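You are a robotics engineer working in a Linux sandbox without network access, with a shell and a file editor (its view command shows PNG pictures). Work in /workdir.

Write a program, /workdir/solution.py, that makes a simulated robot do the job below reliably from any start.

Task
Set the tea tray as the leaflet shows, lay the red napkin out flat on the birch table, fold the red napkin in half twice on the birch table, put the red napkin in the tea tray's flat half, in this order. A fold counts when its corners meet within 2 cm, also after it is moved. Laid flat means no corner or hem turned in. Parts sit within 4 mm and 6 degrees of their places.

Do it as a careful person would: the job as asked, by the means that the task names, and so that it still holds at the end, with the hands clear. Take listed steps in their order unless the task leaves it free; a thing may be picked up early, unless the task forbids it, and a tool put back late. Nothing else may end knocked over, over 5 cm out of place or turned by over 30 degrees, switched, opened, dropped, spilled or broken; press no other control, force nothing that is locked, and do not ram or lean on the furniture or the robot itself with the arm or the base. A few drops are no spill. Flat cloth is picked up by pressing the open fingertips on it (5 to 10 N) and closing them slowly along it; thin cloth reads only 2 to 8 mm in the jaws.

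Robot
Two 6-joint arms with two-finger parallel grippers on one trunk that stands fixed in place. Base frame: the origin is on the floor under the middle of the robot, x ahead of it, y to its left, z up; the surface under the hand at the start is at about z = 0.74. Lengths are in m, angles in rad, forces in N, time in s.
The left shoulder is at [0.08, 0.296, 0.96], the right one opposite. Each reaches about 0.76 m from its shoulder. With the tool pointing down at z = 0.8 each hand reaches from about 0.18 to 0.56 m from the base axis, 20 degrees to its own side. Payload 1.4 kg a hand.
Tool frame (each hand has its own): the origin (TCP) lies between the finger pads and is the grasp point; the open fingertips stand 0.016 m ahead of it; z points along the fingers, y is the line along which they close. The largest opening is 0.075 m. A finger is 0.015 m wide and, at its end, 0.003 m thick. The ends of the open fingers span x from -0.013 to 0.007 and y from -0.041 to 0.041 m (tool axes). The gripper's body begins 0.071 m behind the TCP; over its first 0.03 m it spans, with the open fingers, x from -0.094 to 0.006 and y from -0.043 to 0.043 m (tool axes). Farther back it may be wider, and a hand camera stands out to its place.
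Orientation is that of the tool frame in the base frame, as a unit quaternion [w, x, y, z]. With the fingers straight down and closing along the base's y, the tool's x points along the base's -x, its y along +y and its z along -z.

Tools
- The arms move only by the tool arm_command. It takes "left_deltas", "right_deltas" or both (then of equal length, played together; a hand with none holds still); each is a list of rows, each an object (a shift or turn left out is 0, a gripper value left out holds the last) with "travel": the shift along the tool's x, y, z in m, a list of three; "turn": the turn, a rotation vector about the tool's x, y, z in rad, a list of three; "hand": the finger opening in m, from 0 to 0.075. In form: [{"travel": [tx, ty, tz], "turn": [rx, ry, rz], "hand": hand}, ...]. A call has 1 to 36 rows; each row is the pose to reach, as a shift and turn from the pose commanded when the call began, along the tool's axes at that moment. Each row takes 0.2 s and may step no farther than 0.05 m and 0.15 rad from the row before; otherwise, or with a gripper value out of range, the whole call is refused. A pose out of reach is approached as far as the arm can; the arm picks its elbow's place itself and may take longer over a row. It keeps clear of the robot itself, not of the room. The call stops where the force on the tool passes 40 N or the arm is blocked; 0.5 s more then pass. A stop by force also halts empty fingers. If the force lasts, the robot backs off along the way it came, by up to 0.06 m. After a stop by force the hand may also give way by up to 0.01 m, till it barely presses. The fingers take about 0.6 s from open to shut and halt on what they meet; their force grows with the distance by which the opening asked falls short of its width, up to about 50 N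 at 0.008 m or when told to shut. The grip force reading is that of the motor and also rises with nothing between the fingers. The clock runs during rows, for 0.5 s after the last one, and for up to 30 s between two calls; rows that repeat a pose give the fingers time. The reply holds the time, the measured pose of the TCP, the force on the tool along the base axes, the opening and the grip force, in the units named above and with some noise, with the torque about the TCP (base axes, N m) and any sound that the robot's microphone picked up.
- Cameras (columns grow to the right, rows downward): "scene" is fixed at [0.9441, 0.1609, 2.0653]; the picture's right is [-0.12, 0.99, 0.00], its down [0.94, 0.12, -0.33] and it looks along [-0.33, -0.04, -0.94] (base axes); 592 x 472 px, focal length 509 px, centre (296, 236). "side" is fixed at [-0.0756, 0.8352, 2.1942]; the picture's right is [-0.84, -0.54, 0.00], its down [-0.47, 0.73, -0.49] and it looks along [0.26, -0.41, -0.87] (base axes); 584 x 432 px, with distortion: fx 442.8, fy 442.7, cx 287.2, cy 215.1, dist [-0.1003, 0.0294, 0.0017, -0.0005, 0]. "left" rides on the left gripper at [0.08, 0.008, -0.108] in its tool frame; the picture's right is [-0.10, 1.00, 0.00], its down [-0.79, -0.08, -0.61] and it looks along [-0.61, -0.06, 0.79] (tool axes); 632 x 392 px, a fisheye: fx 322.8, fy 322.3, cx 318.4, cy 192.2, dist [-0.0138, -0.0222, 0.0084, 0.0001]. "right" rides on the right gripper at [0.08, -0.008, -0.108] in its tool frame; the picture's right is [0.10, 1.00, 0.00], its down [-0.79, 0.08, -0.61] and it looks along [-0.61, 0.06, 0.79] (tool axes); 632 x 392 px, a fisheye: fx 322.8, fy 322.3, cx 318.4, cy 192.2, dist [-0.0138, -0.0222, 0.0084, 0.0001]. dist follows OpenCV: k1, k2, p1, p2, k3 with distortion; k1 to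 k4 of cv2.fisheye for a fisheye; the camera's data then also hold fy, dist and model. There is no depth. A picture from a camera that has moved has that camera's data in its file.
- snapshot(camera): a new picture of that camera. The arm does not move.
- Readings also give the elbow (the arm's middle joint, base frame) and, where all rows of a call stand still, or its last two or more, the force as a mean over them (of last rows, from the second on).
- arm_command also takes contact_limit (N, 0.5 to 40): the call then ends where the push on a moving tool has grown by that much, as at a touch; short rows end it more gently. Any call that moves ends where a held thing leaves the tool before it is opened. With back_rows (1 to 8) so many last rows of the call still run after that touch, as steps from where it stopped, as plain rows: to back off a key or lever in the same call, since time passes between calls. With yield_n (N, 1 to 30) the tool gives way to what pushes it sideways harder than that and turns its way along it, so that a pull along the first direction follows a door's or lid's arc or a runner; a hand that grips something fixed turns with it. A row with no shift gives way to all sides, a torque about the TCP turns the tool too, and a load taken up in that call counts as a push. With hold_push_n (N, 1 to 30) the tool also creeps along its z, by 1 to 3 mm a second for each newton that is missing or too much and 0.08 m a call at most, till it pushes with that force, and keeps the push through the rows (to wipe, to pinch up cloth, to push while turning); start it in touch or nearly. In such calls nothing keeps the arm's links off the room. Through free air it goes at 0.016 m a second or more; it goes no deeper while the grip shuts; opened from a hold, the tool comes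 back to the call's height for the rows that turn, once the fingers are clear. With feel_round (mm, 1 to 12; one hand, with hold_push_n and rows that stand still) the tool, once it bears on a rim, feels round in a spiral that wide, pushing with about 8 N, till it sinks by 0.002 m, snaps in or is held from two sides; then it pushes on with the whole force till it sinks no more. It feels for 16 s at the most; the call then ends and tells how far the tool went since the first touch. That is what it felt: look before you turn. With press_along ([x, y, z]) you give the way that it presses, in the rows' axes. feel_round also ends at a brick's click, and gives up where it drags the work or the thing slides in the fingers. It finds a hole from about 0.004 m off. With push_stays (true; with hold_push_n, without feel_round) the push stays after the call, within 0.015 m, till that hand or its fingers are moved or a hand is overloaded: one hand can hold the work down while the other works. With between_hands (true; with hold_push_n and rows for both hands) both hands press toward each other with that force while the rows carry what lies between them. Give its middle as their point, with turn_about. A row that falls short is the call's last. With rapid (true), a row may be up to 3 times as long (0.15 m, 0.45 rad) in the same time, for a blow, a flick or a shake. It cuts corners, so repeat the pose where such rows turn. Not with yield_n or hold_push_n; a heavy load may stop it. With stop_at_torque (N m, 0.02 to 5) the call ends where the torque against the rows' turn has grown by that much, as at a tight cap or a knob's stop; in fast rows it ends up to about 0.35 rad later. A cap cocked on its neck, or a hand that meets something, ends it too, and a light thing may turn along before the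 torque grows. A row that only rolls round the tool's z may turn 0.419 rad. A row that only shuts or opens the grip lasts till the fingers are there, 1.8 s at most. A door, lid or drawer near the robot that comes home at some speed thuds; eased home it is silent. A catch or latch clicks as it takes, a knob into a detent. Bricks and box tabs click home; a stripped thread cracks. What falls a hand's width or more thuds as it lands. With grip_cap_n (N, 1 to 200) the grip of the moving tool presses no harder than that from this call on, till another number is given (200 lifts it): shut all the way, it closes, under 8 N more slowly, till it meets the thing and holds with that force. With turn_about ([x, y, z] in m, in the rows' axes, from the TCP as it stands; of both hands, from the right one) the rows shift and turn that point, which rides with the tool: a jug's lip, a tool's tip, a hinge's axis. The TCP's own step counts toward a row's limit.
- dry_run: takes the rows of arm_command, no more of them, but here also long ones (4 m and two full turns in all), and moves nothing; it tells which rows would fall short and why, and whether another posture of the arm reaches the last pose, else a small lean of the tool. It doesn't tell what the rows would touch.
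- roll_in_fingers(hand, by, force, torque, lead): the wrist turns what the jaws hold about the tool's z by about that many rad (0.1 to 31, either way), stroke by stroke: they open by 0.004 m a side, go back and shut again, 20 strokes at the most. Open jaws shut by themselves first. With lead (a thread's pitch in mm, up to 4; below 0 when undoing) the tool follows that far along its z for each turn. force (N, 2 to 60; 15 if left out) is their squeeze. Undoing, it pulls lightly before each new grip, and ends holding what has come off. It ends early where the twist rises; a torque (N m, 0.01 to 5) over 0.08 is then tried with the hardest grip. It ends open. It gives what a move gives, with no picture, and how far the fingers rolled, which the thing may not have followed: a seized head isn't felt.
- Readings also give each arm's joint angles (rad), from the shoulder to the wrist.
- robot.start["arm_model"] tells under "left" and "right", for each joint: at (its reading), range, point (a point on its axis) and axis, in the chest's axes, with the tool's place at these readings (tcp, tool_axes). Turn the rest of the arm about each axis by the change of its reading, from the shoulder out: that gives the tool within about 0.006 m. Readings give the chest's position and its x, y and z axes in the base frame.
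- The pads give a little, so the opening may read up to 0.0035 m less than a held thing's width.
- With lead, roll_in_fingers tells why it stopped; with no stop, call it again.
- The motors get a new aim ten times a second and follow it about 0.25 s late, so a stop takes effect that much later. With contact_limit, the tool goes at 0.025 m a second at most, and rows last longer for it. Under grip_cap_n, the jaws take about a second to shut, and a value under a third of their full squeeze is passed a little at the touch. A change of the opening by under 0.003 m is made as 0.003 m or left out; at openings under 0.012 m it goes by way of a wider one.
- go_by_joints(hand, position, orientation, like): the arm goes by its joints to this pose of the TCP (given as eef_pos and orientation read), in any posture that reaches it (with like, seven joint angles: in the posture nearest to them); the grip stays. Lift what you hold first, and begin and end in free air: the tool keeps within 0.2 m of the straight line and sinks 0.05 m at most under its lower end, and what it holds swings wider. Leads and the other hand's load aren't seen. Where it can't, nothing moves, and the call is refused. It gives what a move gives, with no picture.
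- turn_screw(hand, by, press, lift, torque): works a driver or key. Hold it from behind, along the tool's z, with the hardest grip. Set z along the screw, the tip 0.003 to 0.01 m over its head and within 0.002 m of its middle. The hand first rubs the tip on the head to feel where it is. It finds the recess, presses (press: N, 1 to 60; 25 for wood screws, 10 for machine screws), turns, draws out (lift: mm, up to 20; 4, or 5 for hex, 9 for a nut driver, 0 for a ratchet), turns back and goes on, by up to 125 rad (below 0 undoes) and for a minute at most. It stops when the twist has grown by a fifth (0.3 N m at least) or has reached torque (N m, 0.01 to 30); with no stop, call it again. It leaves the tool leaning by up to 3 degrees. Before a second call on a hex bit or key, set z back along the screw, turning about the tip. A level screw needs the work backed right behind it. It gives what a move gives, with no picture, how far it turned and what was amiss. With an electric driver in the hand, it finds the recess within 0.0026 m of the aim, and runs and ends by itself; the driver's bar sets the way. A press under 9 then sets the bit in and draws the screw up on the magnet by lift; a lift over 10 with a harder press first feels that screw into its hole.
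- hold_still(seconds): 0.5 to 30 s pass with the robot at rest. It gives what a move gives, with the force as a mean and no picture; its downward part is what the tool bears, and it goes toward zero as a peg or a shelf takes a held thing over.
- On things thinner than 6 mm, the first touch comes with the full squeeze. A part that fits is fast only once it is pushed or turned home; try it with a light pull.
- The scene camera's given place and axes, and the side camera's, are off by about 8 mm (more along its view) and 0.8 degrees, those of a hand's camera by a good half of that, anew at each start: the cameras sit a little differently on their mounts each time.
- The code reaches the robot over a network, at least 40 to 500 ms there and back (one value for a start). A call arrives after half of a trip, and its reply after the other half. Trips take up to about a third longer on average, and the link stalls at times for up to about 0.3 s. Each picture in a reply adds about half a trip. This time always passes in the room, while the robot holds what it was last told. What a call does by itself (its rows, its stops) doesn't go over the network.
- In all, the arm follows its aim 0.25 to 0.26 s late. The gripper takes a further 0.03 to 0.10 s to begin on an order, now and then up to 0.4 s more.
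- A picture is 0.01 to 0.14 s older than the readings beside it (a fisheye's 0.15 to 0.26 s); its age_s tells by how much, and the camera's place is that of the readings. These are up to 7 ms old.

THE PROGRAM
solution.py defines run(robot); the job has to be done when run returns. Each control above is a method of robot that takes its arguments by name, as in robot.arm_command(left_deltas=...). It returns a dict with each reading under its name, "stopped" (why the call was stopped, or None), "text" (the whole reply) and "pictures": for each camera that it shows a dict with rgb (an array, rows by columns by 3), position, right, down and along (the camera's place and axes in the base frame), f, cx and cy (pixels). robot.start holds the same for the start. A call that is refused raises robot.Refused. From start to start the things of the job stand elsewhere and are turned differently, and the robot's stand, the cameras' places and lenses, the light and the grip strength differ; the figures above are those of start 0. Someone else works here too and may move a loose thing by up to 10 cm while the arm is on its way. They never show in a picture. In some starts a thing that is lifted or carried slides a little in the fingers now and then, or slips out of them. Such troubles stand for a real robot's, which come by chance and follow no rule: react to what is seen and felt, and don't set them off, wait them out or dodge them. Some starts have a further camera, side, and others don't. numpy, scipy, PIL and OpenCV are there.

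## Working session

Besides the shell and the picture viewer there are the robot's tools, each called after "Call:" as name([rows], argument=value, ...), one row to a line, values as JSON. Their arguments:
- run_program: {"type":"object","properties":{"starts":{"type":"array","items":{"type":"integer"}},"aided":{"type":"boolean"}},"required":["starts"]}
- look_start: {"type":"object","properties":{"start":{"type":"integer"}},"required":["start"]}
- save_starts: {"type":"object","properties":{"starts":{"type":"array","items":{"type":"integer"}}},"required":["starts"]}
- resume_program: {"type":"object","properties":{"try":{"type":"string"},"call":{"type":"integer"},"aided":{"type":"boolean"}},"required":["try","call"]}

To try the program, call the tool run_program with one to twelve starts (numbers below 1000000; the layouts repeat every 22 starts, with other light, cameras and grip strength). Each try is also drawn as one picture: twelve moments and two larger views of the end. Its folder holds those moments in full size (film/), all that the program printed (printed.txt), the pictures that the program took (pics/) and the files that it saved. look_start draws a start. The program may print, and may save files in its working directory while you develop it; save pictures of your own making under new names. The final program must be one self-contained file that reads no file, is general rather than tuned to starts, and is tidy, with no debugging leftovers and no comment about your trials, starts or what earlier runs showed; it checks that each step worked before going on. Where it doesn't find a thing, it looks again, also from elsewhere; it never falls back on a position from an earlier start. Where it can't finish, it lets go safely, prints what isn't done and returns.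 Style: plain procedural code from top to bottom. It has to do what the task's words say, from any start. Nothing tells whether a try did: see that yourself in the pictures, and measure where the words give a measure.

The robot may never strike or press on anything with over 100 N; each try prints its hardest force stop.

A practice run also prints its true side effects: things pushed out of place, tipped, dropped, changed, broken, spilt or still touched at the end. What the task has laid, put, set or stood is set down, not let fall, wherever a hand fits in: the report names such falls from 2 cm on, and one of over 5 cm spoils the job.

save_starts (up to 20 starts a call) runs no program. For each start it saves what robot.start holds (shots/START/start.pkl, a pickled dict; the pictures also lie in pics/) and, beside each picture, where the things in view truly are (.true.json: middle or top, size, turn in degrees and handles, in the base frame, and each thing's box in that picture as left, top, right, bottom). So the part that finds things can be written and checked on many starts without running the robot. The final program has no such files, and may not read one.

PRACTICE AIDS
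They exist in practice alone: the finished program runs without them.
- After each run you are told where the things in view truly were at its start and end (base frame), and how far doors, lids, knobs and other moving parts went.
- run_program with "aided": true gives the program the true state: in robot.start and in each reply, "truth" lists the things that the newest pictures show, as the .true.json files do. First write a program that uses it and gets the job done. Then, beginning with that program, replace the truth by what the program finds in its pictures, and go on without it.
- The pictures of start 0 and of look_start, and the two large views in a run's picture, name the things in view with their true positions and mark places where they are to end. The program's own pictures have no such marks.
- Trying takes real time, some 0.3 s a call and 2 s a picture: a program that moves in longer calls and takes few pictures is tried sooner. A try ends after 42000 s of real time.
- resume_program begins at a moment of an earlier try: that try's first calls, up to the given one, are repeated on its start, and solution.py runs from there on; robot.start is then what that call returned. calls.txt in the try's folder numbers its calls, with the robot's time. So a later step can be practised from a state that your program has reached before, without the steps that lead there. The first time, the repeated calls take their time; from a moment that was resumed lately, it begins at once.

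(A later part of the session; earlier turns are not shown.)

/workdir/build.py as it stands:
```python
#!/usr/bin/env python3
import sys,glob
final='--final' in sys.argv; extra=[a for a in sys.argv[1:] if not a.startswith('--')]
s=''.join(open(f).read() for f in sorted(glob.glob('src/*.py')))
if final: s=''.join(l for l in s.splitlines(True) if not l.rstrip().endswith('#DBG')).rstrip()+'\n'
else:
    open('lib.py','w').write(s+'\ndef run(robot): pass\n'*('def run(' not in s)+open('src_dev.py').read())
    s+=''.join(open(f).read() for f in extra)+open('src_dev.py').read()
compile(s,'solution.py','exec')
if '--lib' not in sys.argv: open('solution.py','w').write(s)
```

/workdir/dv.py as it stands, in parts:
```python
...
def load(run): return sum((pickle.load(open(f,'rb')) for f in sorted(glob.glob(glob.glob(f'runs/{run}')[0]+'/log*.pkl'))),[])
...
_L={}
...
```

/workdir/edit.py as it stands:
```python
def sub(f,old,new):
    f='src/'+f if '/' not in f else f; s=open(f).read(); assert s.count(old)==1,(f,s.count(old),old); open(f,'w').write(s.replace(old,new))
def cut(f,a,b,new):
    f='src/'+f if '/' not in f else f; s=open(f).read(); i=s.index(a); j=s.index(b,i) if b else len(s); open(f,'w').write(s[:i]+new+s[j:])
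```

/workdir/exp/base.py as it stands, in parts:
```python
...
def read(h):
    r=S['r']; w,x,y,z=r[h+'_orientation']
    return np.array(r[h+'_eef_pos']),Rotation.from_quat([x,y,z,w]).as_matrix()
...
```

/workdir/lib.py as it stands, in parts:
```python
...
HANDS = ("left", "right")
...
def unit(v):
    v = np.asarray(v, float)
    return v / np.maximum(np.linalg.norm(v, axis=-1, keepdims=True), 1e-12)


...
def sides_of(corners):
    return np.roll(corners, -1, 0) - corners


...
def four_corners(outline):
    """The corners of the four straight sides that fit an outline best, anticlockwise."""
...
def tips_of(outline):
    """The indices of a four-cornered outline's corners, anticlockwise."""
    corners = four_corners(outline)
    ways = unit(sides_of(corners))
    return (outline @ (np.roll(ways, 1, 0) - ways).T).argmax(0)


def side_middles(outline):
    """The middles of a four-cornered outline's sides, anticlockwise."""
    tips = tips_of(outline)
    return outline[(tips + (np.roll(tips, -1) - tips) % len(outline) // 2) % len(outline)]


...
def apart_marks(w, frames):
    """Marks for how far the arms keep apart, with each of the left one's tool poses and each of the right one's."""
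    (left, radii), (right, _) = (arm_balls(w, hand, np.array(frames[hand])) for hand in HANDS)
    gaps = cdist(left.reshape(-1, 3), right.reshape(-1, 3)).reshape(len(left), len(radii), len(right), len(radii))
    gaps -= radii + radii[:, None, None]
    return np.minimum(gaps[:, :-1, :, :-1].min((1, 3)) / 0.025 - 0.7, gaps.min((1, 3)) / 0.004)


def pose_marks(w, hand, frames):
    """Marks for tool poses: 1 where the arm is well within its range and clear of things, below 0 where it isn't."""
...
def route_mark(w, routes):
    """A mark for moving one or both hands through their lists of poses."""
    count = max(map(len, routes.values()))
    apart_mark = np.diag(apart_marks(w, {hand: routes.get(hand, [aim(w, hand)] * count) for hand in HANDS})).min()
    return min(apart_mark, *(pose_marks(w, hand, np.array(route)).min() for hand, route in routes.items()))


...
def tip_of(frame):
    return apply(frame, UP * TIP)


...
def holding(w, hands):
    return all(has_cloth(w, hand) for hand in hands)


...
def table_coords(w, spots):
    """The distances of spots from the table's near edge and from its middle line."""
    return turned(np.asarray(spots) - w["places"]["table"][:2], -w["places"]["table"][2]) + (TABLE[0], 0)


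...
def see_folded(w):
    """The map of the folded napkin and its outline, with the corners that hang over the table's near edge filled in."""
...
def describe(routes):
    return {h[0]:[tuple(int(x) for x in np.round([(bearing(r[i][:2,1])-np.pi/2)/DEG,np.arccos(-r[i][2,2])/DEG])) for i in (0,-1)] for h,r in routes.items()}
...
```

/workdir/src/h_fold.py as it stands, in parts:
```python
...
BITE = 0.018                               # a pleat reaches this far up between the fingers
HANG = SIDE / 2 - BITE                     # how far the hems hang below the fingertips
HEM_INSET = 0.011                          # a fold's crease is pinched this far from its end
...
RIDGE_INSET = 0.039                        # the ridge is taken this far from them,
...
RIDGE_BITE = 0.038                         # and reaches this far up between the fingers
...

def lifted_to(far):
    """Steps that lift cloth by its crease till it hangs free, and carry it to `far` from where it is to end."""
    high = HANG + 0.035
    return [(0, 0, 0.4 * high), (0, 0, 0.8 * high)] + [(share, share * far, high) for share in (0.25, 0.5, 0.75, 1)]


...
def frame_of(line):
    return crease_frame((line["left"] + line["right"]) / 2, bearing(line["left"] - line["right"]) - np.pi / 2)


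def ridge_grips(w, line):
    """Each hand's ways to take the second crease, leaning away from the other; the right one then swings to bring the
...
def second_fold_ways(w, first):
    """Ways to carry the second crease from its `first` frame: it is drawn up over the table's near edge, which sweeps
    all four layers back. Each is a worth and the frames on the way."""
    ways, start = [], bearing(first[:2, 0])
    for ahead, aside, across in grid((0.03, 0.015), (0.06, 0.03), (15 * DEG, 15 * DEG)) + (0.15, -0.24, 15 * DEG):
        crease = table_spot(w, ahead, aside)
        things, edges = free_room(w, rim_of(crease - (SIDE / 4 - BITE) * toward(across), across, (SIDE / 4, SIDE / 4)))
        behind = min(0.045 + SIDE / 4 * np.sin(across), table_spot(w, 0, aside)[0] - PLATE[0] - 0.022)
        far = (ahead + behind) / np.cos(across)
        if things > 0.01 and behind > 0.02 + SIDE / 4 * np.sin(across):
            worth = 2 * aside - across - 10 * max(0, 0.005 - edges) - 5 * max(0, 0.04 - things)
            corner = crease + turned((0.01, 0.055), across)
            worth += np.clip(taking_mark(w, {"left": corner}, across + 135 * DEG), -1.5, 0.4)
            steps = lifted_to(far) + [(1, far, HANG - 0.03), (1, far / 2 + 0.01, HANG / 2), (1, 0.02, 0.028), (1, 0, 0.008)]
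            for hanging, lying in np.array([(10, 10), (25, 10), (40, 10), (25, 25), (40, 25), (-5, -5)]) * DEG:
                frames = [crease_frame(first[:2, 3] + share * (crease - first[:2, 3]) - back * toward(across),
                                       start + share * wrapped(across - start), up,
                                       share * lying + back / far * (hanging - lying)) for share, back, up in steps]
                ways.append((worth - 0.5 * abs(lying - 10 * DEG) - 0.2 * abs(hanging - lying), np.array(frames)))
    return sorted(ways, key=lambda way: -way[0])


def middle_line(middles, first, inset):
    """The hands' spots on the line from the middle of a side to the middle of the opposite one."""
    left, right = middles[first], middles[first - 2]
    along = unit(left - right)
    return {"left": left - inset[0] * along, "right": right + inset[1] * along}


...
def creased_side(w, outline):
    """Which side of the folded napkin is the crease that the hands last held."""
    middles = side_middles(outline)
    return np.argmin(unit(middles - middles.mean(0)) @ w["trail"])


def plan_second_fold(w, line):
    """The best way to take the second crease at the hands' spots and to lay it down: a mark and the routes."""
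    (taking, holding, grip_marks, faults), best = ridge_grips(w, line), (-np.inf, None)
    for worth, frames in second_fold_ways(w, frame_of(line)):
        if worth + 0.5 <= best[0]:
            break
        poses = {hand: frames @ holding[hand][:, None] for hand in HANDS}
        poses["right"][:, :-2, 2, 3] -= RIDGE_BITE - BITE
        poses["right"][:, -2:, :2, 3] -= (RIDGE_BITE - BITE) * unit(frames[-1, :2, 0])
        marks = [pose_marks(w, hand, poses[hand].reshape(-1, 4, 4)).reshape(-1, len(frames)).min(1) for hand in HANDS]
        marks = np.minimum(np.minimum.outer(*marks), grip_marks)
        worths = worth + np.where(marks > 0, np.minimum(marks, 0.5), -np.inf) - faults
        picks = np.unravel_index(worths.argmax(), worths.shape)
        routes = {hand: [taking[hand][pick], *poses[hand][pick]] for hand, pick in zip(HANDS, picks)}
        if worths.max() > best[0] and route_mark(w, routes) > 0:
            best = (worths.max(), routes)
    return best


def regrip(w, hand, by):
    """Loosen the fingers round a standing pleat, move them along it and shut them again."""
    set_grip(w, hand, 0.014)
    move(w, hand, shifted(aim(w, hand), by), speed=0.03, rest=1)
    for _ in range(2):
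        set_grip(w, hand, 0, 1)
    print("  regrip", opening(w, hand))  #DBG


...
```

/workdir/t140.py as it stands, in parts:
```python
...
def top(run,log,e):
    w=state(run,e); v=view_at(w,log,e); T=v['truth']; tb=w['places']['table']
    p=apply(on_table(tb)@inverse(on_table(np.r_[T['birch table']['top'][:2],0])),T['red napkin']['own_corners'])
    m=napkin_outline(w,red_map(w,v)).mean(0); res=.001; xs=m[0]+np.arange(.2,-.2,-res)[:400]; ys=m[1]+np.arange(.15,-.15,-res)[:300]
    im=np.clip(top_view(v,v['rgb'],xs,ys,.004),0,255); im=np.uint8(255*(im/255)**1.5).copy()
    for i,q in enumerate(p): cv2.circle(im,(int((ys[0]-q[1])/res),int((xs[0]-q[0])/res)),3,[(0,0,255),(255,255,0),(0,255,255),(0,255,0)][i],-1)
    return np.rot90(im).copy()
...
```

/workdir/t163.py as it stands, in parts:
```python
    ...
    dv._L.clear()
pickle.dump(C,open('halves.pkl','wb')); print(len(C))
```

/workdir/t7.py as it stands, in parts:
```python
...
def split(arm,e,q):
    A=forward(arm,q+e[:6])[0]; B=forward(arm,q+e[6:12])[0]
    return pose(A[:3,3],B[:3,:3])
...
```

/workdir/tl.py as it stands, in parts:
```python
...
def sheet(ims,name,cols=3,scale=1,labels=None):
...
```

```bash
cd /workdir && cat > t166.py <<'E'
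from dv import *
import time
from multiprocessing import Pool
C=pickle.load(open('halves.pkl','rb'))
def f(k):
    w,o=C[k]; line=middle_line(side_middles(o),creased_side(w,o),(HEM_INSET,RIDGE_INSET)); t=time.time(); m,R=plan_second_fold(w,line)
    return f"{k[0][9:]} L{int(k[0][9:])%22} {time.time()-t:.1f}s {m:.2f} "+(str(describe(R)).replace(' ','').replace("'",'')+f" {route_mark(w,R):.1f} {np.round(table_coords(w,tip_of(R['left'][-1])[:2]),3)}" if R else '')
with Pool(2) as p: print(*p.map(f,[k for k in C if k[0][:3] in('145','143') or k[0][9:] in('402','405','406','411','413','396')]),sep='\n')
E
python3 t166.py > v/p0.txt
python3 - <<'E'
from edit import *
sub('h_fold.py','''            steps = lifted_to(far) + [(1, far, HANG - 0.03), (1, far / 2 + 0.01, HANG / 2), (1, 0.02, 0.028), (1, 0, 0.008)]
''','''            steps = lifted_to(far, 0.1) + [(1, far, HANG - 0.03), (1, far / 2 + 0.01, HANG / 2)]
            steps += [(1, 0.02, 0.028), (1, 0, 0.008)]
''')
sub('h_fold.py','''def lifted_to(far):
    """Steps that lift cloth by its crease till it hangs free, and carry it to `far` from where it is to end."""
    high = HANG + 0.035
    return [(0, 0, 0.4 * high), (0, 0, 0.8 * high)] + [(share, share * far, high) for share in (0.25, 0.5, 0.75, 1)]
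''','''def lifted_to(far, early=0):
    """Steps that lift cloth by its crease and carry it to `far` from where it is to end; it has come the share `early`
    of that way as it leaves the table."""
    shares, rises = (0, early, 0.25, 0.5, 0.75, 1), (0.4, 0.8, 1, 1, 1, 1)
    return [(share, share * far, rise * (HANG + 0.035)) for share, rise in zip(shares, rises)]
''')
cut('h_fold.py','def plan_second_fold','def regrip','''def plan_second_fold(w, line, least=0):
    """The best way to take the second crease at the hands' spots and to lay it down: a mark and the routes.

    If there is none with marks over `least`, a tighter one is taken.
    """
    (taking, holding, grip_marks, faults), best = ridge_grips(w, line), (-np.inf, None)
    for worth, frames in second_fold_ways(w, frame_of(line)):
        if worth + 0.5 <= best[0]:
            break
        poses = {hand: frames @ holding[hand][:, None] for hand in HANDS}
        poses["right"][:, :-2, 2, 3] -= RIDGE_BITE - BITE
        poses["right"][:, -2:, :2, 3] -= (RIDGE_BITE - BITE) * unit(frames[-1, :2, 0])
        marks = [pose_marks(w, hand, poses[hand].reshape(-1, 4, 4)).reshape(-1, len(frames)).min(1) for hand in HANDS]
        marks = np.minimum(np.minimum.outer(*marks), grip_marks)
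        worths = worth + np.where(marks > least, np.minimum(marks, 0.5) + 3 * np.minimum(marks, 0), -np.inf) - faults
        for step in range(len(frames)):
            if worths.max() > best[0]:
                worths[apart_marks(w, {hand: poses[hand][:, step] for hand in HANDS}) < -0.25] = -np.inf
        if worths.max() > best[0]:
            picks = np.unravel_index(worths.argmax(), worths.shape)
            best = (worths.max(), {hand: [taking[hand][pick], *poses[hand][pick]] for hand, pick in zip(HANDS, picks)})
    return best if best[1] or least else plan_second_fold(w, line, -1)


''')
E
./build.py --lib; python3 t166.py > v/p1.txt; paste -d'\n' v/p0.txt v/p1.txt; grep -n "def regrip" -B3 src/h_fold.py | head
```

```text
396 L0 0.4s 0.29 {l:[(-60,44),(-90,45)],r:[(-60,35),(-90,20)]} 0.3 [ 0.151 -0.164]
396 L0 0.4s 0.29 {l:[(-60,44),(-90,45)],r:[(-60,35),(-90,20)]} 0.3 [ 0.151 -0.164]
402 L6 0.8s 0.14 {l:[(-57,40),(-90,41)],r:[(-237,35),(90,20)]} 0.2 [ 0.15  -0.164]
402 L6 0.4s 0.38 {l:[(-57,44),(-90,45)],r:[(-237,35),(90,20)]} 0.5 [ 0.165 -0.164]
405 L9 0.9s 0.06 {l:[(-59,40),(-90,41)],r:[(-239,35),(90,20)]} 0.2 [ 0.151 -0.163]
405 L9 0.8s 0.13 {l:[(-59,35),(-90,36)],r:[(-239,40),(90,24)]} 0.2 [ 0.151 -0.164]
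406 L10 0.8s 0.12 {l:[(-58,35),(-90,36)],r:[(-238,40),(90,24)]} 0.2 [ 0.151 -0.164]
406 L10 0.8s 0.12 {l:[(-58,35),(-90,36)],r:[(-238,40),(90,24)]} 0.2 [ 0.151 -0.164]
411 L15 0.6s 0.10 {l:[(-61,40),(-90,41)],r:[(-241,40),(90,24)]} 0.2 [ 0.151 -0.164]
411 L15 0.7s 0.10 {l:[(-61,40),(-90,41)],r:[(-241,40),(90,24)]} 0.2 [ 0.151 -0.164]
413 L17 0.5s 0.24 {l:[(-57,44),(-90,45)],r:[(-57,35),(-90,20)]} 0.4 [ 0.151 -0.193]
413 L17 0.5s 0.24 {l:[(-57,44),(-90,45)],r:[(-57,35),(-90,20)]} 0.4 [ 0.151 -0.193]
425 L7 0.3s -0.19 {l:[(-80,40),(-75,41)],r:[(-260,40),(-255,24)]} 0.8 [ 0.109 -0.134]
425 L7 0.4s -0.19 {l:[(-80,40),(-75,41)],r:[(-260,40),(-255,24)]} 0.8 [ 0.109 -0.134]
462 L0 0.5s 0.21 {l:[(-59,40),(-90,41)],r:[(-239,40),(90,24)]} 0.3 [ 0.18  -0.164]
462 L0 0.6s 0.21 {l:[(-59,40),(-90,41)],r:[(-239,40),(90,24)]} 0.3 [ 0.18  -0.164]
463 L1 0.7s 0.11 {l:[(-59,40),(-90,41)],r:[(-239,35),(90,20)]} 0.2 [ 0.151 -0.163]
463 L1 0.4s 0.40 {l:[(-59,44),(-90,45)],r:[(-239,35),(90,20)]} 0.7 [ 0.151 -0.163]
464 L2 0.6s 0.21 {l:[(-61,44),(-90,45)],r:[(-61,35),(-90,20)]} 0.4 [ 0.181 -0.163]
464 L2 0.7s 0.21 {l:[(-61,44),(-90,45)],r:[(-61,35),(-90,20)]} 0.4 [ 0.181 -0.163]
464 L2 0.9s 0.06 {l:[(-61,48),(-90,49)],r:[(-61,30),(-90,16)]} 0.2 [ 0.166 -0.163]
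464 L2 0.9s 0.06 {l:[(-61,48),(-90,49)],r:[(-61,30),(-90,16)]} 0.2 [ 0.166 -0.163]
465 L3 0.2s 0.38 {l:[(-61,40),(-90,41)],r:[(-241,40),(90,24)]} 0.8 [ 0.15  -0.163]
465 L3 0.2s 0.38 {l:[(-61,40),(-90,41)],r:[(-241,40),(90,24)]} 0.8 [ 0.15  -0.163]
466 L4 0.5s 0.22 {l:[(-58,44),(-90,45)],r:[(-238,35),(90,20)]} 0.3 [ 0.151 -0.163]
466 L4 0.4s 0.39 {l:[(-58,44),(-90,45)],r:[(-238,35),(90,20)]} 0.6 [ 0.181 -0.133]
467 L5 0.4s 0.38 {l:[(-58,44),(-90,45)],r:[(-238,35),(90,20)]} 0.6 [ 0.181 -0.134]
467 L5 0.3s 0.48 {l:[(-58,40),(-90,41)],r:[(-238,40),(90,24)]} 0.5 [ 0.15  -0.164]
468 L6 2.4s -inf 
468 L6 1.1s -0.10 {l:[(-57,48),(-90,49)],r:[(-237,25),(90,12)]} 0.1 [ 0.166 -0.132]
468 L6 2.3s -inf 
468 L6 3.9s -3.83 {l:[(-74,40),(-90,41)],r:[(-74,40),(-90,24)]} -1.0 [ 0.18  -0.134]
468 L6 2.4s -inf 
468 L6 0.6s 0.20 {l:[(-75,40),(-90,41)],r:[(-255,48),(90,31)]} 0.3 [ 0.18  -0.134]
469 L7 0.3s -0.19 {l:[(-77,40),(-75,41)],r:[(-257,40),(-255,24)]} 0.6 [ 0.11  -0.137]
469 L7 0.3s -0.19 {l:[(-77,40),(-75,41)],r:[(-257,40),(-255,24)]} 0.6 [ 0.11  -0.137]
470 L8 1.3s -0.47 {l:[(-45,44),(-90,45)],r:[(-45,25),(-90,19)]} 0.2 [ 0.15  -0.134]
470 L8 0.9s -0.27 {l:[(-45,44),(-90,45)],r:[(-45,25),(-90,19)]} 0.3 [ 0.165 -0.134]
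471 L9 0.9s 0.05 {l:[(-60,40),(-90,41)],r:[(-240,35),(90,20)]} 0.2 [ 0.152 -0.163]
471 L9 0.8s 0.05 {l:[(-60,40),(-90,41)],r:[(-240,35),(90,20)]} 0.2 [ 0.152 -0.163]
472 L10 0.8s -0.08 {l:[(-60,44),(-90,45)],r:[(-240,30),(90,16)]} 0.1 [ 0.151 -0.164]
472 L10 0.7s 0.06 {l:[(-60,40),(-90,41)],r:[(-240,35),(90,20)]} 0.2 [ 0.151 -0.164]
473 L11 0.4s 0.38 {l:[(-59,44),(-90,45)],r:[(-239,35),(90,20)]} 0.5 [ 0.165 -0.134]
473 L11 0.3s 0.47 {l:[(-59,40),(-90,41)],r:[(-239,40),(90,24)]} 0.6 [ 0.165 -0.134]
221-    return best if best[1] or least else plan_second_fold(w, line, -1)
222-
223-
224:def regrip(w, hand, by):
```

```bash
cd /workdir && sed -n '/^def see_napkin/,/^def /p' src/e_cloth.py; sed -n 386,392p runs/145_start473/dbg.txt | cut -c1-200; cat > t167.py <<'E'
from dv import *
import lib
C=pickle.load(open('halves.pkl','rb'))
for k,(w,o) in C.items():
    if k[0][9:] in('473','468'):
        lib.see_napkin=lambda w:(None,o)
        _,o2=lib.see_folded(w)
        for q in (o,o2):
            line=middle_line(side_middles(q),creased_side(w,q),(HEM_INSET,RIDGE_INSET)); m,R=plan_second_fold(w,line)
            print(k,np.round(table_coords(w,four_corners(q)),3).tolist(),{h:np.round(table_coords(w,line[h]),3) for h in line},round(m,2))
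E
python3 t167.py
```

```text
def see_napkin(w):
    """The map of the napkin and its outline, seen with the hands out of the way, or else by their cameras."""
    park(w)
    red = red_map(w, take(w, w["fixed"][0]))
    if not shows_napkin(red):
        for hand, targets in calibration_poses(w).items():
            for target in targets:
                travel(w, hand, target)
                red = np.sign(2 * red_map(w, look(w, hand)) + red)
            park(w, [hand])
    if not shows_napkin(red):
        raise RuntimeError("the napkin is nowhere to be seen on the table")
    return red, napkin_outline(w, red)
SHOT 660 fold1 t 1199 open 0.51 top 17 sides [308, 13, 315, 5] diag [318, 305] z [1, 9, 1, 1] w [750, 750]
FOLD1 10:308 20:317 21:12 30:4 31:305 32:315 [151. 312. 154. 312.] 7 0.493
CHECKPOINT fold1_660 call 660 t 1199.4
  fold -inf None
SHOT 663 fold2 t 1205 open 0.51 top 17 sides [308, 13, 315, 5] diag [318, 305] z [1, 9, 1, 1] w [750, 750]
FOLD2 10:308 20:317 21:12 30:4 31:305 32:315 [151. 312. 154. 311.] 7 0.493
CHECKPOINT fold2_663 call 663 t 1205.0
('145_start468', 721) [[0.017, -0.258], [0.101, -0.388], [0.363, -0.221], [0.277, -0.096]] {'left': array([ 0.153, -0.185]), 'right': array([ 0.211, -0.272])} -0.1
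('145_start468', 721) [[0.017, -0.258], [0.101, -0.388], [0.363, -0.221], [0.277, -0.096]] {'left': array([ 0.153, -0.185]), 'right': array([ 0.211, -0.272])} -0.1
('145_start468', 1102) [[0.042, -0.128], [0.079, -0.273], [0.379, -0.19], [0.336, -0.043]] {'left': array([ 0.192, -0.097]), 'right': array([ 0.22 , -0.196])} -3.83
('145_start468', 1102) [[0.042, -0.128], [0.079, -0.273], [0.379, -0.19], [0.336, -0.043]] {'left': array([ 0.192, -0.097]), 'right': array([ 0.22 , -0.196])} -3.83
('145_start468', 1832) [[0.032, -0.156], [0.071, -0.306], [0.37, -0.225], [0.334, -0.077]] {'left': array([ 0.185, -0.128]), 'right': array([ 0.212, -0.228])} 0.2
('145_start468', 1832) [[0.032, -0.156], [0.071, -0.306], [0.37, -0.225], [0.334, -0.077]] {'left': array([ 0.185, -0.128]), 'right': array([ 0.212, -0.228])} 0.2
('145_start473', 660) [[-0.014, -0.186], [0.065, -0.315], [0.33, -0.152], [0.251, -0.02]] {'left': array([ 0.123, -0.114]), 'right': array([ 0.177, -0.201])} 0.47
('145_start473', 660) [[-0.012, -0.186], [0.064, -0.315], [0.33, -0.153], [0.251, -0.02]] {'left': array([ 0.075, -0.141]), 'right': array([ 0.168, -0.21 ])} -1.17
```

```bash
cd /workdir && sed -n '/^def evenly_spaced/,/^def likely_hems/p' src/e_cloth.py; grep -n "def side_middles" -A22 src/*.py | cut -d- -f3- | head -40
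```

```text
def evenly_spaced(points):
    along = np.r_[0, np.cumsum(np.linalg.norm(np.diff(points, axis=0), axis=1))]
    return np.transpose([np.interp(np.arange(0, along[-1], CELL), along, values) for values in points.T])


def napkin_outline(w, red):
    """Evenly spaced points round the largest red patch of a map, anticlockwise."""
    patches = cv2.morphologyEx(np.uint8(red > 0), cv2.MORPH_OPEN, np.ones((2, 2), np.uint8), anchor=(0, 0))
    patches = np.roll(patches, (1, 1), (0, 1))
    cells = max(cv2.findContours(patches, cv2.RETR_EXTERNAL, cv2.CHAIN_APPROX_NONE)[0], key=cv2.contourArea)[:, 0]
    xs, ys = map_axes(w)
    return evenly_spaced(smoothed(np.c_[xs[cells[:, 1]], ys[cells[:, 0]]], 2))


def cross(a, b):
    return a[..., 0] * b[..., 1] - a[..., 1] * b[..., 0]


def bearing(v):
    return np.arctan2(v[..., 1], v[..., 0])


def toward(angle):
    return np.stack([np.cos(angle), np.sin(angle)], -1)


def wrapped(angle, period=2 * np.pi):
    return (angle + period / 2) % period - period / 2


def area_of(outline):
    return cross(outline, np.roll(outline, -1, 0)).sum() / 2


def corner_marks(outline):
    """How much each point of an outline looks like a corner of the napkin (0 to 1), and the way inward from it."""
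    marks = 1
    for reach, angle, leeway in ((7, 100, 30), (14, 95, 28), (24, 92, 30)):
        ahead, behind = (unit(np.roll(outline, by, 0) - outline) for by in (-reach, reach))
        inside = (bearing(behind) - bearing(ahead)) % (2 * np.pi)
        marks = marks / (1 + ((inside / DEG - angle) / leeway) ** 2)
    return marks, bearing(ahead) + inside / 2


def likely_corners(outline):
    """The indices of an outline's most corner-like points."""
    marks = corner_marks(outline)[0]
    return np.flatnonzero((marks >= np.max([np.roll(marks, by) for by in range(-12, 13)], 0)) & (marks > 0.02))


def likely_hems(outline):
src/e_cloth.py:125:def side_middles(outline):
    """The middles of a four-cornered outline's sides, anticlockwise."""
    tips = tips_of(outline)
    return outline[(tips + (np.roll(tips, -1) - tips) % len(outline) // 2) % len(outline)]


def hems_of(outline):
    """A napkin's outline as edges to look for in pictures."""
    along = np.c_[unit(np.roll(outline, -2, 0) - np.roll(outline, 2, 0)), 0 * outline[:, 0]]
    return outline_of(np.c_[outline, 0 * outline[:, 0] + TABLE_Z + 0.002], along, np.cross(along, UP), (0, 0.7, 0.3))[::3]


def shows_napkin(red):
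    """Whether a map holds a red patch that is large enough to be the napkin."""
    areas = cv2.connectedComponentsWithStats(np.uint8(red > 0))[2][1:, cv2.CC_STAT_AREA]
    return areas.max(initial=0) * CELL ** 2 > 0.08 * SIDE ** 2


def see_napkin(w):
    """The map of the napkin and its outline, seen with the hands out of the way, or else by their cameras."""
    park(w)
    red = red_map(w, take(w, w["fixed"][0]))
    if not shows_napkin(red):
```

```bash
cd /workdir && sed -n '/^def tips_of/,/^def side_middles/p' src/e_cloth.py; grep -n "side_middles" src/*.py | cut -c1-140; cat > t167.py <<'E'
from dv import *
import lib
C=pickle.load(open('halves.pkl','rb'))
for k,(w,o) in C.items():
        lib.see_napkin=lambda w:(None,o)
        _,q=lib.see_folded(w)
        t=q[tips_of(q)]; mid=(t+np.roll(t,-1,0))/2; near=q[cdist(mid,q).argmin(1)]
        d=np.sum((side_middles(q)-mid)*unit(sides_of(t)),1); s=creased_side(w,q)
        print(k[0][9:],k[1],'filled' if q is not o else '',np.round(d[[s,s-2]]*1000,1),np.round(np.linalg.norm(sides_of(t),axis=1)*1000),len(q),end=' | ')
        print()
E
python3 t167.py
```

```text
def tips_of(outline):
    """The indices of a four-cornered outline's corners, anticlockwise."""
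    corners = four_corners(outline)
    ways = unit(sides_of(corners))
    return (outline @ (np.roll(ways, 1, 0) - ways).T).argmax(0)


def side_middles(outline):
src/e_cloth.py:125:def side_middles(outline):
src/h_fold.py:158:        mark, routes = plan_first_fold(w, side_middles(outline))
src/h_fold.py:196:    middles = side_middles(outline)
src/h_fold.py:264:    line = middle_line(side_middles(outline), creased_side(w, outline), (inset, RIDGE_INSET))
396 566  [-1.2 -1. ] [148. 305. 146. 308.] 457 | 
398 639  [-1.1 -1.3] [148. 304. 151. 309.] 460 | 
399 583  [-0.1 -1.1] [147. 312. 150. 310.] 463 | 
400 673 filled [-1.5 -1.1] [152. 309. 152. 310.] 464 | 
401 600 filled [-0.9 -1. ] [150. 305. 146. 308.] 457 | 
402 688  [-0.9  0.1] [149. 306. 147. 312.] 460 | 
403 851 filled [4.4 0.4] [132. 299. 123. 307.] 441 | 
404 610  [0.3 0. ] [152. 310. 153. 314.] 467 | 
405 619  [-1.  -0.3] [146. 306. 151. 308.] 459 | 
406 761  [-1.1 -1.4] [144. 304. 148. 308.] 455 | 
407 1181 filled [5.3 1.6] [ 89. 338.  75. 344.] 538 | 
408 582  [ 0.2 -0.7] [149. 308. 150. 310.] 462 | 
408 1052  [-0. -1.] [150. 308. 151. 311.] 463 | 
409 599  [0.1 0.2] [151. 310. 149. 307.] 461 | 
410 639  [-1.  -0.2] [151. 310. 152. 309.] 464 | 
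411 666  [-1.1 -0.8] [146. 308. 148. 309.] 459 | 
412 578  [-1. -1.] [147. 308. 149. 308.] 459 | 
413 673  [-1.3 -0.1] [149. 311. 151. 313.] 464 | 
414 608  [-1.   0.3] [145. 306. 148. 311.] 459 | 
415 605  [-0.7  0. ] [134. 302. 142. 304.] 447 | 
415 1031  [ 0.2 -0.3] [148. 310. 146. 307.] 458 | 
416 672  [-1.3 -1. ] [152. 309. 150. 308.] 462 | 
417 620  [-1. -0.] [146. 306. 148. 308.] 457 | 
429 675 filled [-0.4 -0.9] [147. 308. 149. 311.] 460 | 
425 162 filled [ 0.1 -0. ] [150. 310. 143. 304.] 458 | 
462 630  [ 0.1 -0.8] [148. 309. 149. 306.] 458 | 
463 661 filled [-0.9  0. ] [148. 306. 146. 304.] 456 | 
464 607  [ 0.2 -2. ] [127. 322. 147. 309.] 457 | 
464 901  [ 0.  -0.9] [149. 309. 150. 307.] 460 | 
465 576  [ 0.1 -0.2] [145. 310. 148. 303.] 456 | 
466 789 filled [-4.1  0.1] [145. 313. 144. 309.] 474 | 
467 604 filled [-3.3 -0.9] [143. 311. 140. 309.] 458 | 
468 721  [-1.   0.3] [151. 306. 142. 297.] 451 | 
468 1102  [-1.1  0.1] [145. 309. 142. 300.] 451 | 
468 1832  [ 0.  -0.8] [152. 308. 142. 306.] 457 | 
469 766 filled [ 0.8 -4.7] [146. 311. 139. 303.] 458 | 
470 620  [ 0. -1.] [148. 312. 149. 310.] 462 | 
471 610  [-0.6 -1.1] [150. 312. 151. 311.] 464 | 
472 752  [-2.5 -0.8] [149. 307. 134. 294.] 447 | 
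473 660 filled [60.9 -0.8] [148. 308. 144. 307.] 557 | 
```

```bash
cd /workdir && python3 - <<'E'
from edit import *
sub('e_cloth.py','''    tips = tips_of(outline)
    return outline[(tips + (np.roll(tips, -1) - tips) % len(outline) // 2) % len(outline)]
''','''    tips = outline[tips_of(outline)]
    return outline[cdist(tips + sides_of(tips) / 2, outline).argmin(1)]
''')
E
./build.py --lib
for d in runs/14[1-5]_start*; do awk -v d=$(basename $d) '/^FOLD2/{f=$2" "$3" "$4" "$5" "$6" "$7} /to tray/{p=1; t=$0} p&&/pinch/{pp=$0} p&&/SHOT.*hang/{h=$0} p&&/^TRAY/{gsub(/array|[ \x27]/,"",t); gsub(/array|\x27/,"",pp); print d, f, "->", $2,$3,$4,$5,$6,$7, t, pp; exit}' $d/dbg.txt; done | sed 's/_start/ /; s/totray//; s/  pinch {l: //' | cut -c5-170
cat > t168.py <<'E'
from dv import *
import sys,dv
exec(open('t140.py').read().split('for a in')[0].split('import sys,dv')[1])
def hand(log,c):
    im=list(log[c][2]['pictures'].values())[0]['rgb'][0:392,56:576].astype(np.float32); return cv2.resize(np.uint8(np.clip(255*(im/np.percentile(im,99.5))**0.9,0,255)),(400,300))
for run in sys.argv[1].split(','):
    log=load(run); lines=[l for l in open(f'runs/{run}/dbg.txt') if l.startswith('SHOT')]; S=[(int(l.split()[1]),l.split()[2]) for l in lines]
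    g=lambda tag:[c for c,t in S if t==tag][-1]
    for l in lines[-5:]: print(l.strip())
    ims+=[top(run,log,g('fold2')),hand(log,g('taken')),hand(log,g('hang')),hand(log,g('laid')),top(run,log,g('tray'))]; L+=[run,'taken','hang','laid','']
    dv._L.clear()
sheet(ims,'a',5,float(sys.argv[2]),L)
E
python3 t168.py 145_start466,145_start467,144_start443,145_start468 0.9
```

```text
396 10:11 20:10 21:12 30:8 31:15 32:8 -> 10:12 20:6 21:12 30:4 31:16 32:8 0.29{l:[(53,10),(49,42)]} (0.0018, ([ 0.6, -0.5,  0.1]))}
398 10:24 20:12 21:18 30:5 31:24 32:8 -> 10:19 20:8 21:14 30:2 31:21 32:10 0.33{l:[(48,10),(47,36)]} (0.0036, ([-0. , -0.5,  0.2]))}
399 10:10 20:12 21:19 30:6 31:14 32:7 -> 10:14 20:9 21:18 30:5 31:17 32:3 0.33{l:[(-135,10),(-121,30)]} (0.003, ([ 1.3, -2.4,  2.5]))}
400 10:7 20:4 21:7 30:2 31:7 32:2 -> 10:13 20:5 21:11 30:3 31:12 32:2 -0.07{l:[(16,30),(15,48)]} (0.0034, ([ 6. , -1.8,  3.6]))}
401 10:8 20:3 21:5 30:2 31:7 32:1 -> 10:14 20:13 21:4 30:3 31:12 32:10 -0.01{l:[(80,20),(61,31)]} (0.003, ([ 1.3, -2.3,  1.2]))}
402 10:7 20:7 21:8 30:4 31:7 32:3 -> 10:11 20:7 21:9 30:4 31:10 32:3 -0.06{l:[(32,30),(28,42)]} (0.0025, ([ 1.2, -0.6,  1.2]))}
404 10:9 20:6 21:7 30:2 31:9 32:4 -> 10:12 20:8 21:7 30:2 31:10 32:5 -0.77{l:[(30,30),(29,48)]} (0.0022, ([-1.3,  1.9,  1. ]))}
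405 10:9 20:8 21:9 30:8 31:12 32:5 -> 10:13 20:9 21:10 30:5 31:14 32:6 0.33{l:[(48,10),(44,36)]} (0.0026, ([ 1.6, -0.8,  2. ]))}
406 10:8 20:10 21:3 30:4 31:8 32:11 -> 10:4 20:1 21:3 30:4 31:8 32:5 0.31{l:[(46,10),(45,37)]} (0.0034, ([ 0.2, -0.1,  0.2]))}
408 10:3 20:4 21:4 30:4 31:7 32:6 -> 10:3 20:5 21:4 30:3 31:6 32:6 0.31{l:[(42,10),(43,37)]} (0.0026, ([ 0.6, -0.7,  0.9]))}
409 10:15 20:14 21:18 30:8 31:18 32:8 -> 10:18 20:6 21:19 30:4 31:21 32:5 -0.0{l:[(28,20),(30,46)]} (0.0028, ([ 1. , -0.8,  0.9]))}
410 10:7 20:9 21:10 30:3 31:6 32:8 -> 10:8 20:7 21:7 30:4 31:6 32:6 0.31{l:[(48,10),(47,37)]} (0.0025, ([ 0.3, -1.3,  1.4]))}
411 10:27 20:11 21:23 30:7 31:26 32:4 -> 10:16 20:2 21:14 30:1 31:16 32:2 0.28{l:[(50,10),(46,41)]} (0.0023, ([ 1.1, -1.7,  2.5]))}
412 10:12 20:12 21:7 30:5 31:7 32:8 -> 10:8 20:8 21:6 30:5 31:5 32:5 0.29{l:[(45,10),(43,42)]} (0.0034, ([-0.5, -0.2,  1. ]))}
413 10:5 20:3 21:2 30:3 31:3 32:2 -> 10:8 20:4 21:5 30:5 31:6 32:1 0.31{l:[(51,10),(43,37)]} (0.0018, ([ 1.4, -1.5,  0.3]))}
414 10:3 20:2 21:2 30:2 31:3 32:2 -> 10:6 20:6 21:6 30:7 31:8 32:2 0.33{l:[(-130,10),(-120,30)]} (0.0022, ([ 0.1, -0.4,  0.7]))}
417 10:11 20:8 21:14 30:7 31:13 32:1 -> 10:4 20:5 21:7 30:3 31:5 32:2 0.28{l:[(45,10),(46,41)]} (0.0019, ([ 1.5, -1.6,  2.7]))}
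429 10:15 20:12 21:7 30:4 31:11 32:7 -> 10:15 20:14 21:10 30:8 31:11 32:6 -0.29{l:[(18,30),(7,40)]} (0.0034, ([ 4.1, -4.9,  1.3]))}
425 10:9 20:13 21:4 30:4 31:12 32:14 -> 10:16 20:19 21:3 30:3 31:18 32:21 -0.06{l:[(-75,30),(-122,39)]} (0.0027, ([-0.3, -5.6,  2.4]))}
441 10:4 20:5 21:1 30:7 31:4 32:3 -> 10:2 20:10 21:11 30:12 31:14 32:2 -1.23{l:[(34,30),(30,40)]} (0.0022, ([ 3.3, -3.7,  5.2]))}
442 10:9 20:8 21:10 30:7 31:8 32:7 -> 10:12 20:5 21:13 30:6 31:11 32:3 0.33{l:[(45,10),(48,36)]} (0.0022, ([ 2.2, -0.7,  0.6]))}
443 10:9 20:9 21:7 30:6 31:9 32:7 -> 10:22 20:3 21:21 30:4 31:26 32:7 0.33{l:[(-139,10),(-121,30)]} (0.0026, ([ 1.4, -0.7,  3.4]))}
447 10:27 20:27 21:9 30:12 31:18 32:15 -> 10:23 20:23 21:7 30:8 31:17 32:15 -0.56{l:[(78,30),(55,46)]} (0.0031, ([ 2.2, -3.6,  5.1]))}
453 10:11 20:11 21:13 30:11 31:13 32:4 -> 10:11 20:3 21:12 30:4 31:13 32:3 0.0{l:[(26,20),(29,42)]} (0.002, ([ 1.4, -0.9,  2. ]))}
455 10:5 20:22 21:19 30:28 31:26 32:13 -> 10:11 20:10 21:20 30:18 31:28 32:9 0.28{l:[(48,10),(46,41)]} (0.0018, ([ 1.9, -1.8,  3.6]))}
459 10:1 20:2 21:1 30:10 31:10 32:11 -> 10:4 20:4 21:3 30:12 31:14 32:12 0.28{l:[(47,10),(46,41)]} (0.0023, ([-0.3, -1.3,  1. ]))}
460 10:4 20:22 21:19 30:22 31:20 32:3 -> 10:2 20:14 21:15 30:15 31:17 32:6 0.28{l:[(47,10),(43,41)]} (0.0036, ([-1.9,  0.2,  1. ]))}
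462 10:13 20:11 21:16 30:8 31:16 32:4 -> 10:13 20:7 21:14 30:6 31:15 32:2 0.31{l:[(47,10),(49,37)]} (0.003, ([ 1.6, -2.5,  0.4]))}
463 10:8 20:10 21:4 30:7 31:6 32:7 -> 10:13 20:11 21:8 30:5 31:15 32:10 0.0{l:[(15,30),(16,40)]} (0.0017, ([ 5.2, -1.5,  2.2]))}
464 10:1 20:7 21:8 30:9 31:10 32:7 -> 10:2 20:5 21:5 30:7 31:8 32:6 0.33{l:[(47,10),(47,36)]} (0.0031, ([ 1.9, -2.3,  0.4]))}
465 10:13 20:19 21:13 30:17 31:11 32:4 -> 10:15 20:18 21:16 30:13 31:17 32:5 0.33{l:[(-126,10),(-120,30)]} (0.0025, ([ 0.8, -0.2,  2.4]))}
466 10:16 20:19 21:11 30:7 31:13 32:13 -> 10:45 20:43 21:17 30:3 31:44 32:41 -0.22{l:[(16,30),(15,48)]} (0.0018, ([ 3. , -1.3,  3.2]))}
467 10:7 20:7 21:4 30:5 31:6 32:5 -> 10:19 20:4 21:21 30:4 31:22 32:1 -0.35{l:[(22,30),(15,45)]} (0.002, ([ 6.5, -0.5,  4.3]))}
468 10:8 20:9 21:8 30:6 31:9 32:10 -> 10:7 20:4 21:7 30:5 31:8 32:5 0.02{l:[(33,20),(28,42)]} (0.0021, ([ 2. , -0.5,  1.2]))}
471 10:12 20:6 21:14 30:4 31:15 32:9 -> 10:12 20:1 21:12 30:3 31:14 32:2 0.33{l:[(47,10),(45,36)]} (0.0031, ([ 0.6, -1.4,  0.4]))}
SHOT 843 fold2 t 1309 open 0.25 top 21 sides [17, 11, 13, 7] diag [19, 13] z [1, 9, 2, 2] w [748, 748]
SHOT 879 taken t 1369 open 0.26 top 33 sides [17, 20, 1, 5] diag [5, 21] z [1, 9, 3, 2] w [18, 748]
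SHOT 881 hang t 1374 open 0.22 top 98 sides [54, 21, 43, 2] diag [44, 53] z [1, 18, 11, 2] w [18, 748]
SHOT 883 laid t 1380 open 0.27 top 35 sides [49, 18, 43, 3] diag [46, 47] z [6, 13, 6, 6] w [18, 748]
SHOT 890 tray t 1391 open 0.27 top 39 sides [46, 17, 41, 3] diag [43, 45] z [6, 13, 6, 6] w [748, 748]
SHOT 659 fold2 t 992 open 0.26 top 17 sides [8, 4, 5, 6] diag [7, 6] z [1, 6, 2, 1] w [750, 750]
SHOT 695 taken t 1045 open 0.24 top 30 sides [10, 12, 2, 6] diag [6, 11] z [1, 6, 2, 1] w [20, 750]
SHOT 697 hang t 1049 open 0.19 top 101 sides [9, 14, 2, 6] diag [7, 12] z [1, 5, 2, 1] w [20, 750]
SHOT 699 laid t 1054 open 0.24 top 36 sides [20, 22, 2, 4] diag [5, 24] z [6, 11, 7, 6] w [20, 750]
SHOT 705 tray t 1063 open 0.26 top 38 sides [19, 22, 2, 4] diag [4, 23] z [6, 12, 7, 6] w [749, 750]
SHOT 280 fold2 t 481 open 0.26 top 23 sides [9, 8, 7, 6] diag [9, 9] z [1, 9, 3, 2] w [749, 746]
SHOT 306 taken t 518 open 0.22 top 35 sides [10, 13, 6, 6] diag [6, 15] z [1, 9, 2, 1] w [26, 746]
SHOT 308 hang t 523 open 0.17 top 96 sides [11, 13, 6, 6] diag [5, 15] z [1, 9, 2, 1] w [26, 746]
SHOT 310 laid t 527 open 0.22 top 33 sides [21, 20, 7, 4] diag [3, 24] z [6, 15, 7, 6] w [26, 746]
SHOT 317 tray t 539 open 0.24 top 33 sides [23, 21, 8, 4] diag [4, 26] z [6, 15, 6, 6] w [746, 746]
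SHOT 1888 fold2 t 3244 open 0.27 top 13 sides [8, 8, 10, 7] diag [10, 10] z [1, 8, 2, 1] w [750, 750]
SHOT 1926 taken t 3301 open 0.25 top 21 sides [7, 9, 8, 7] diag [9, 9] z [1, 8, 2, 1] w [21, 750]
SHOT 1928 hang t 3306 open 0.22 top 87 sides [10, 7, 8, 7] diag [8, 9] z [1, 10, 5, 5] w [21, 750]
SHOT 1930 laid t 3311 open 0.26 top 32 sides [7, 8, 5, 5] diag [5, 8] z [6, 13, 8, 7] w [21, 750]
SHOT 1937 tray t 3321 open 0.27 top 23 sides [7, 8, 5, 5] diag [5, 9] z [6, 13, 8, 7] w [750, 750]
```

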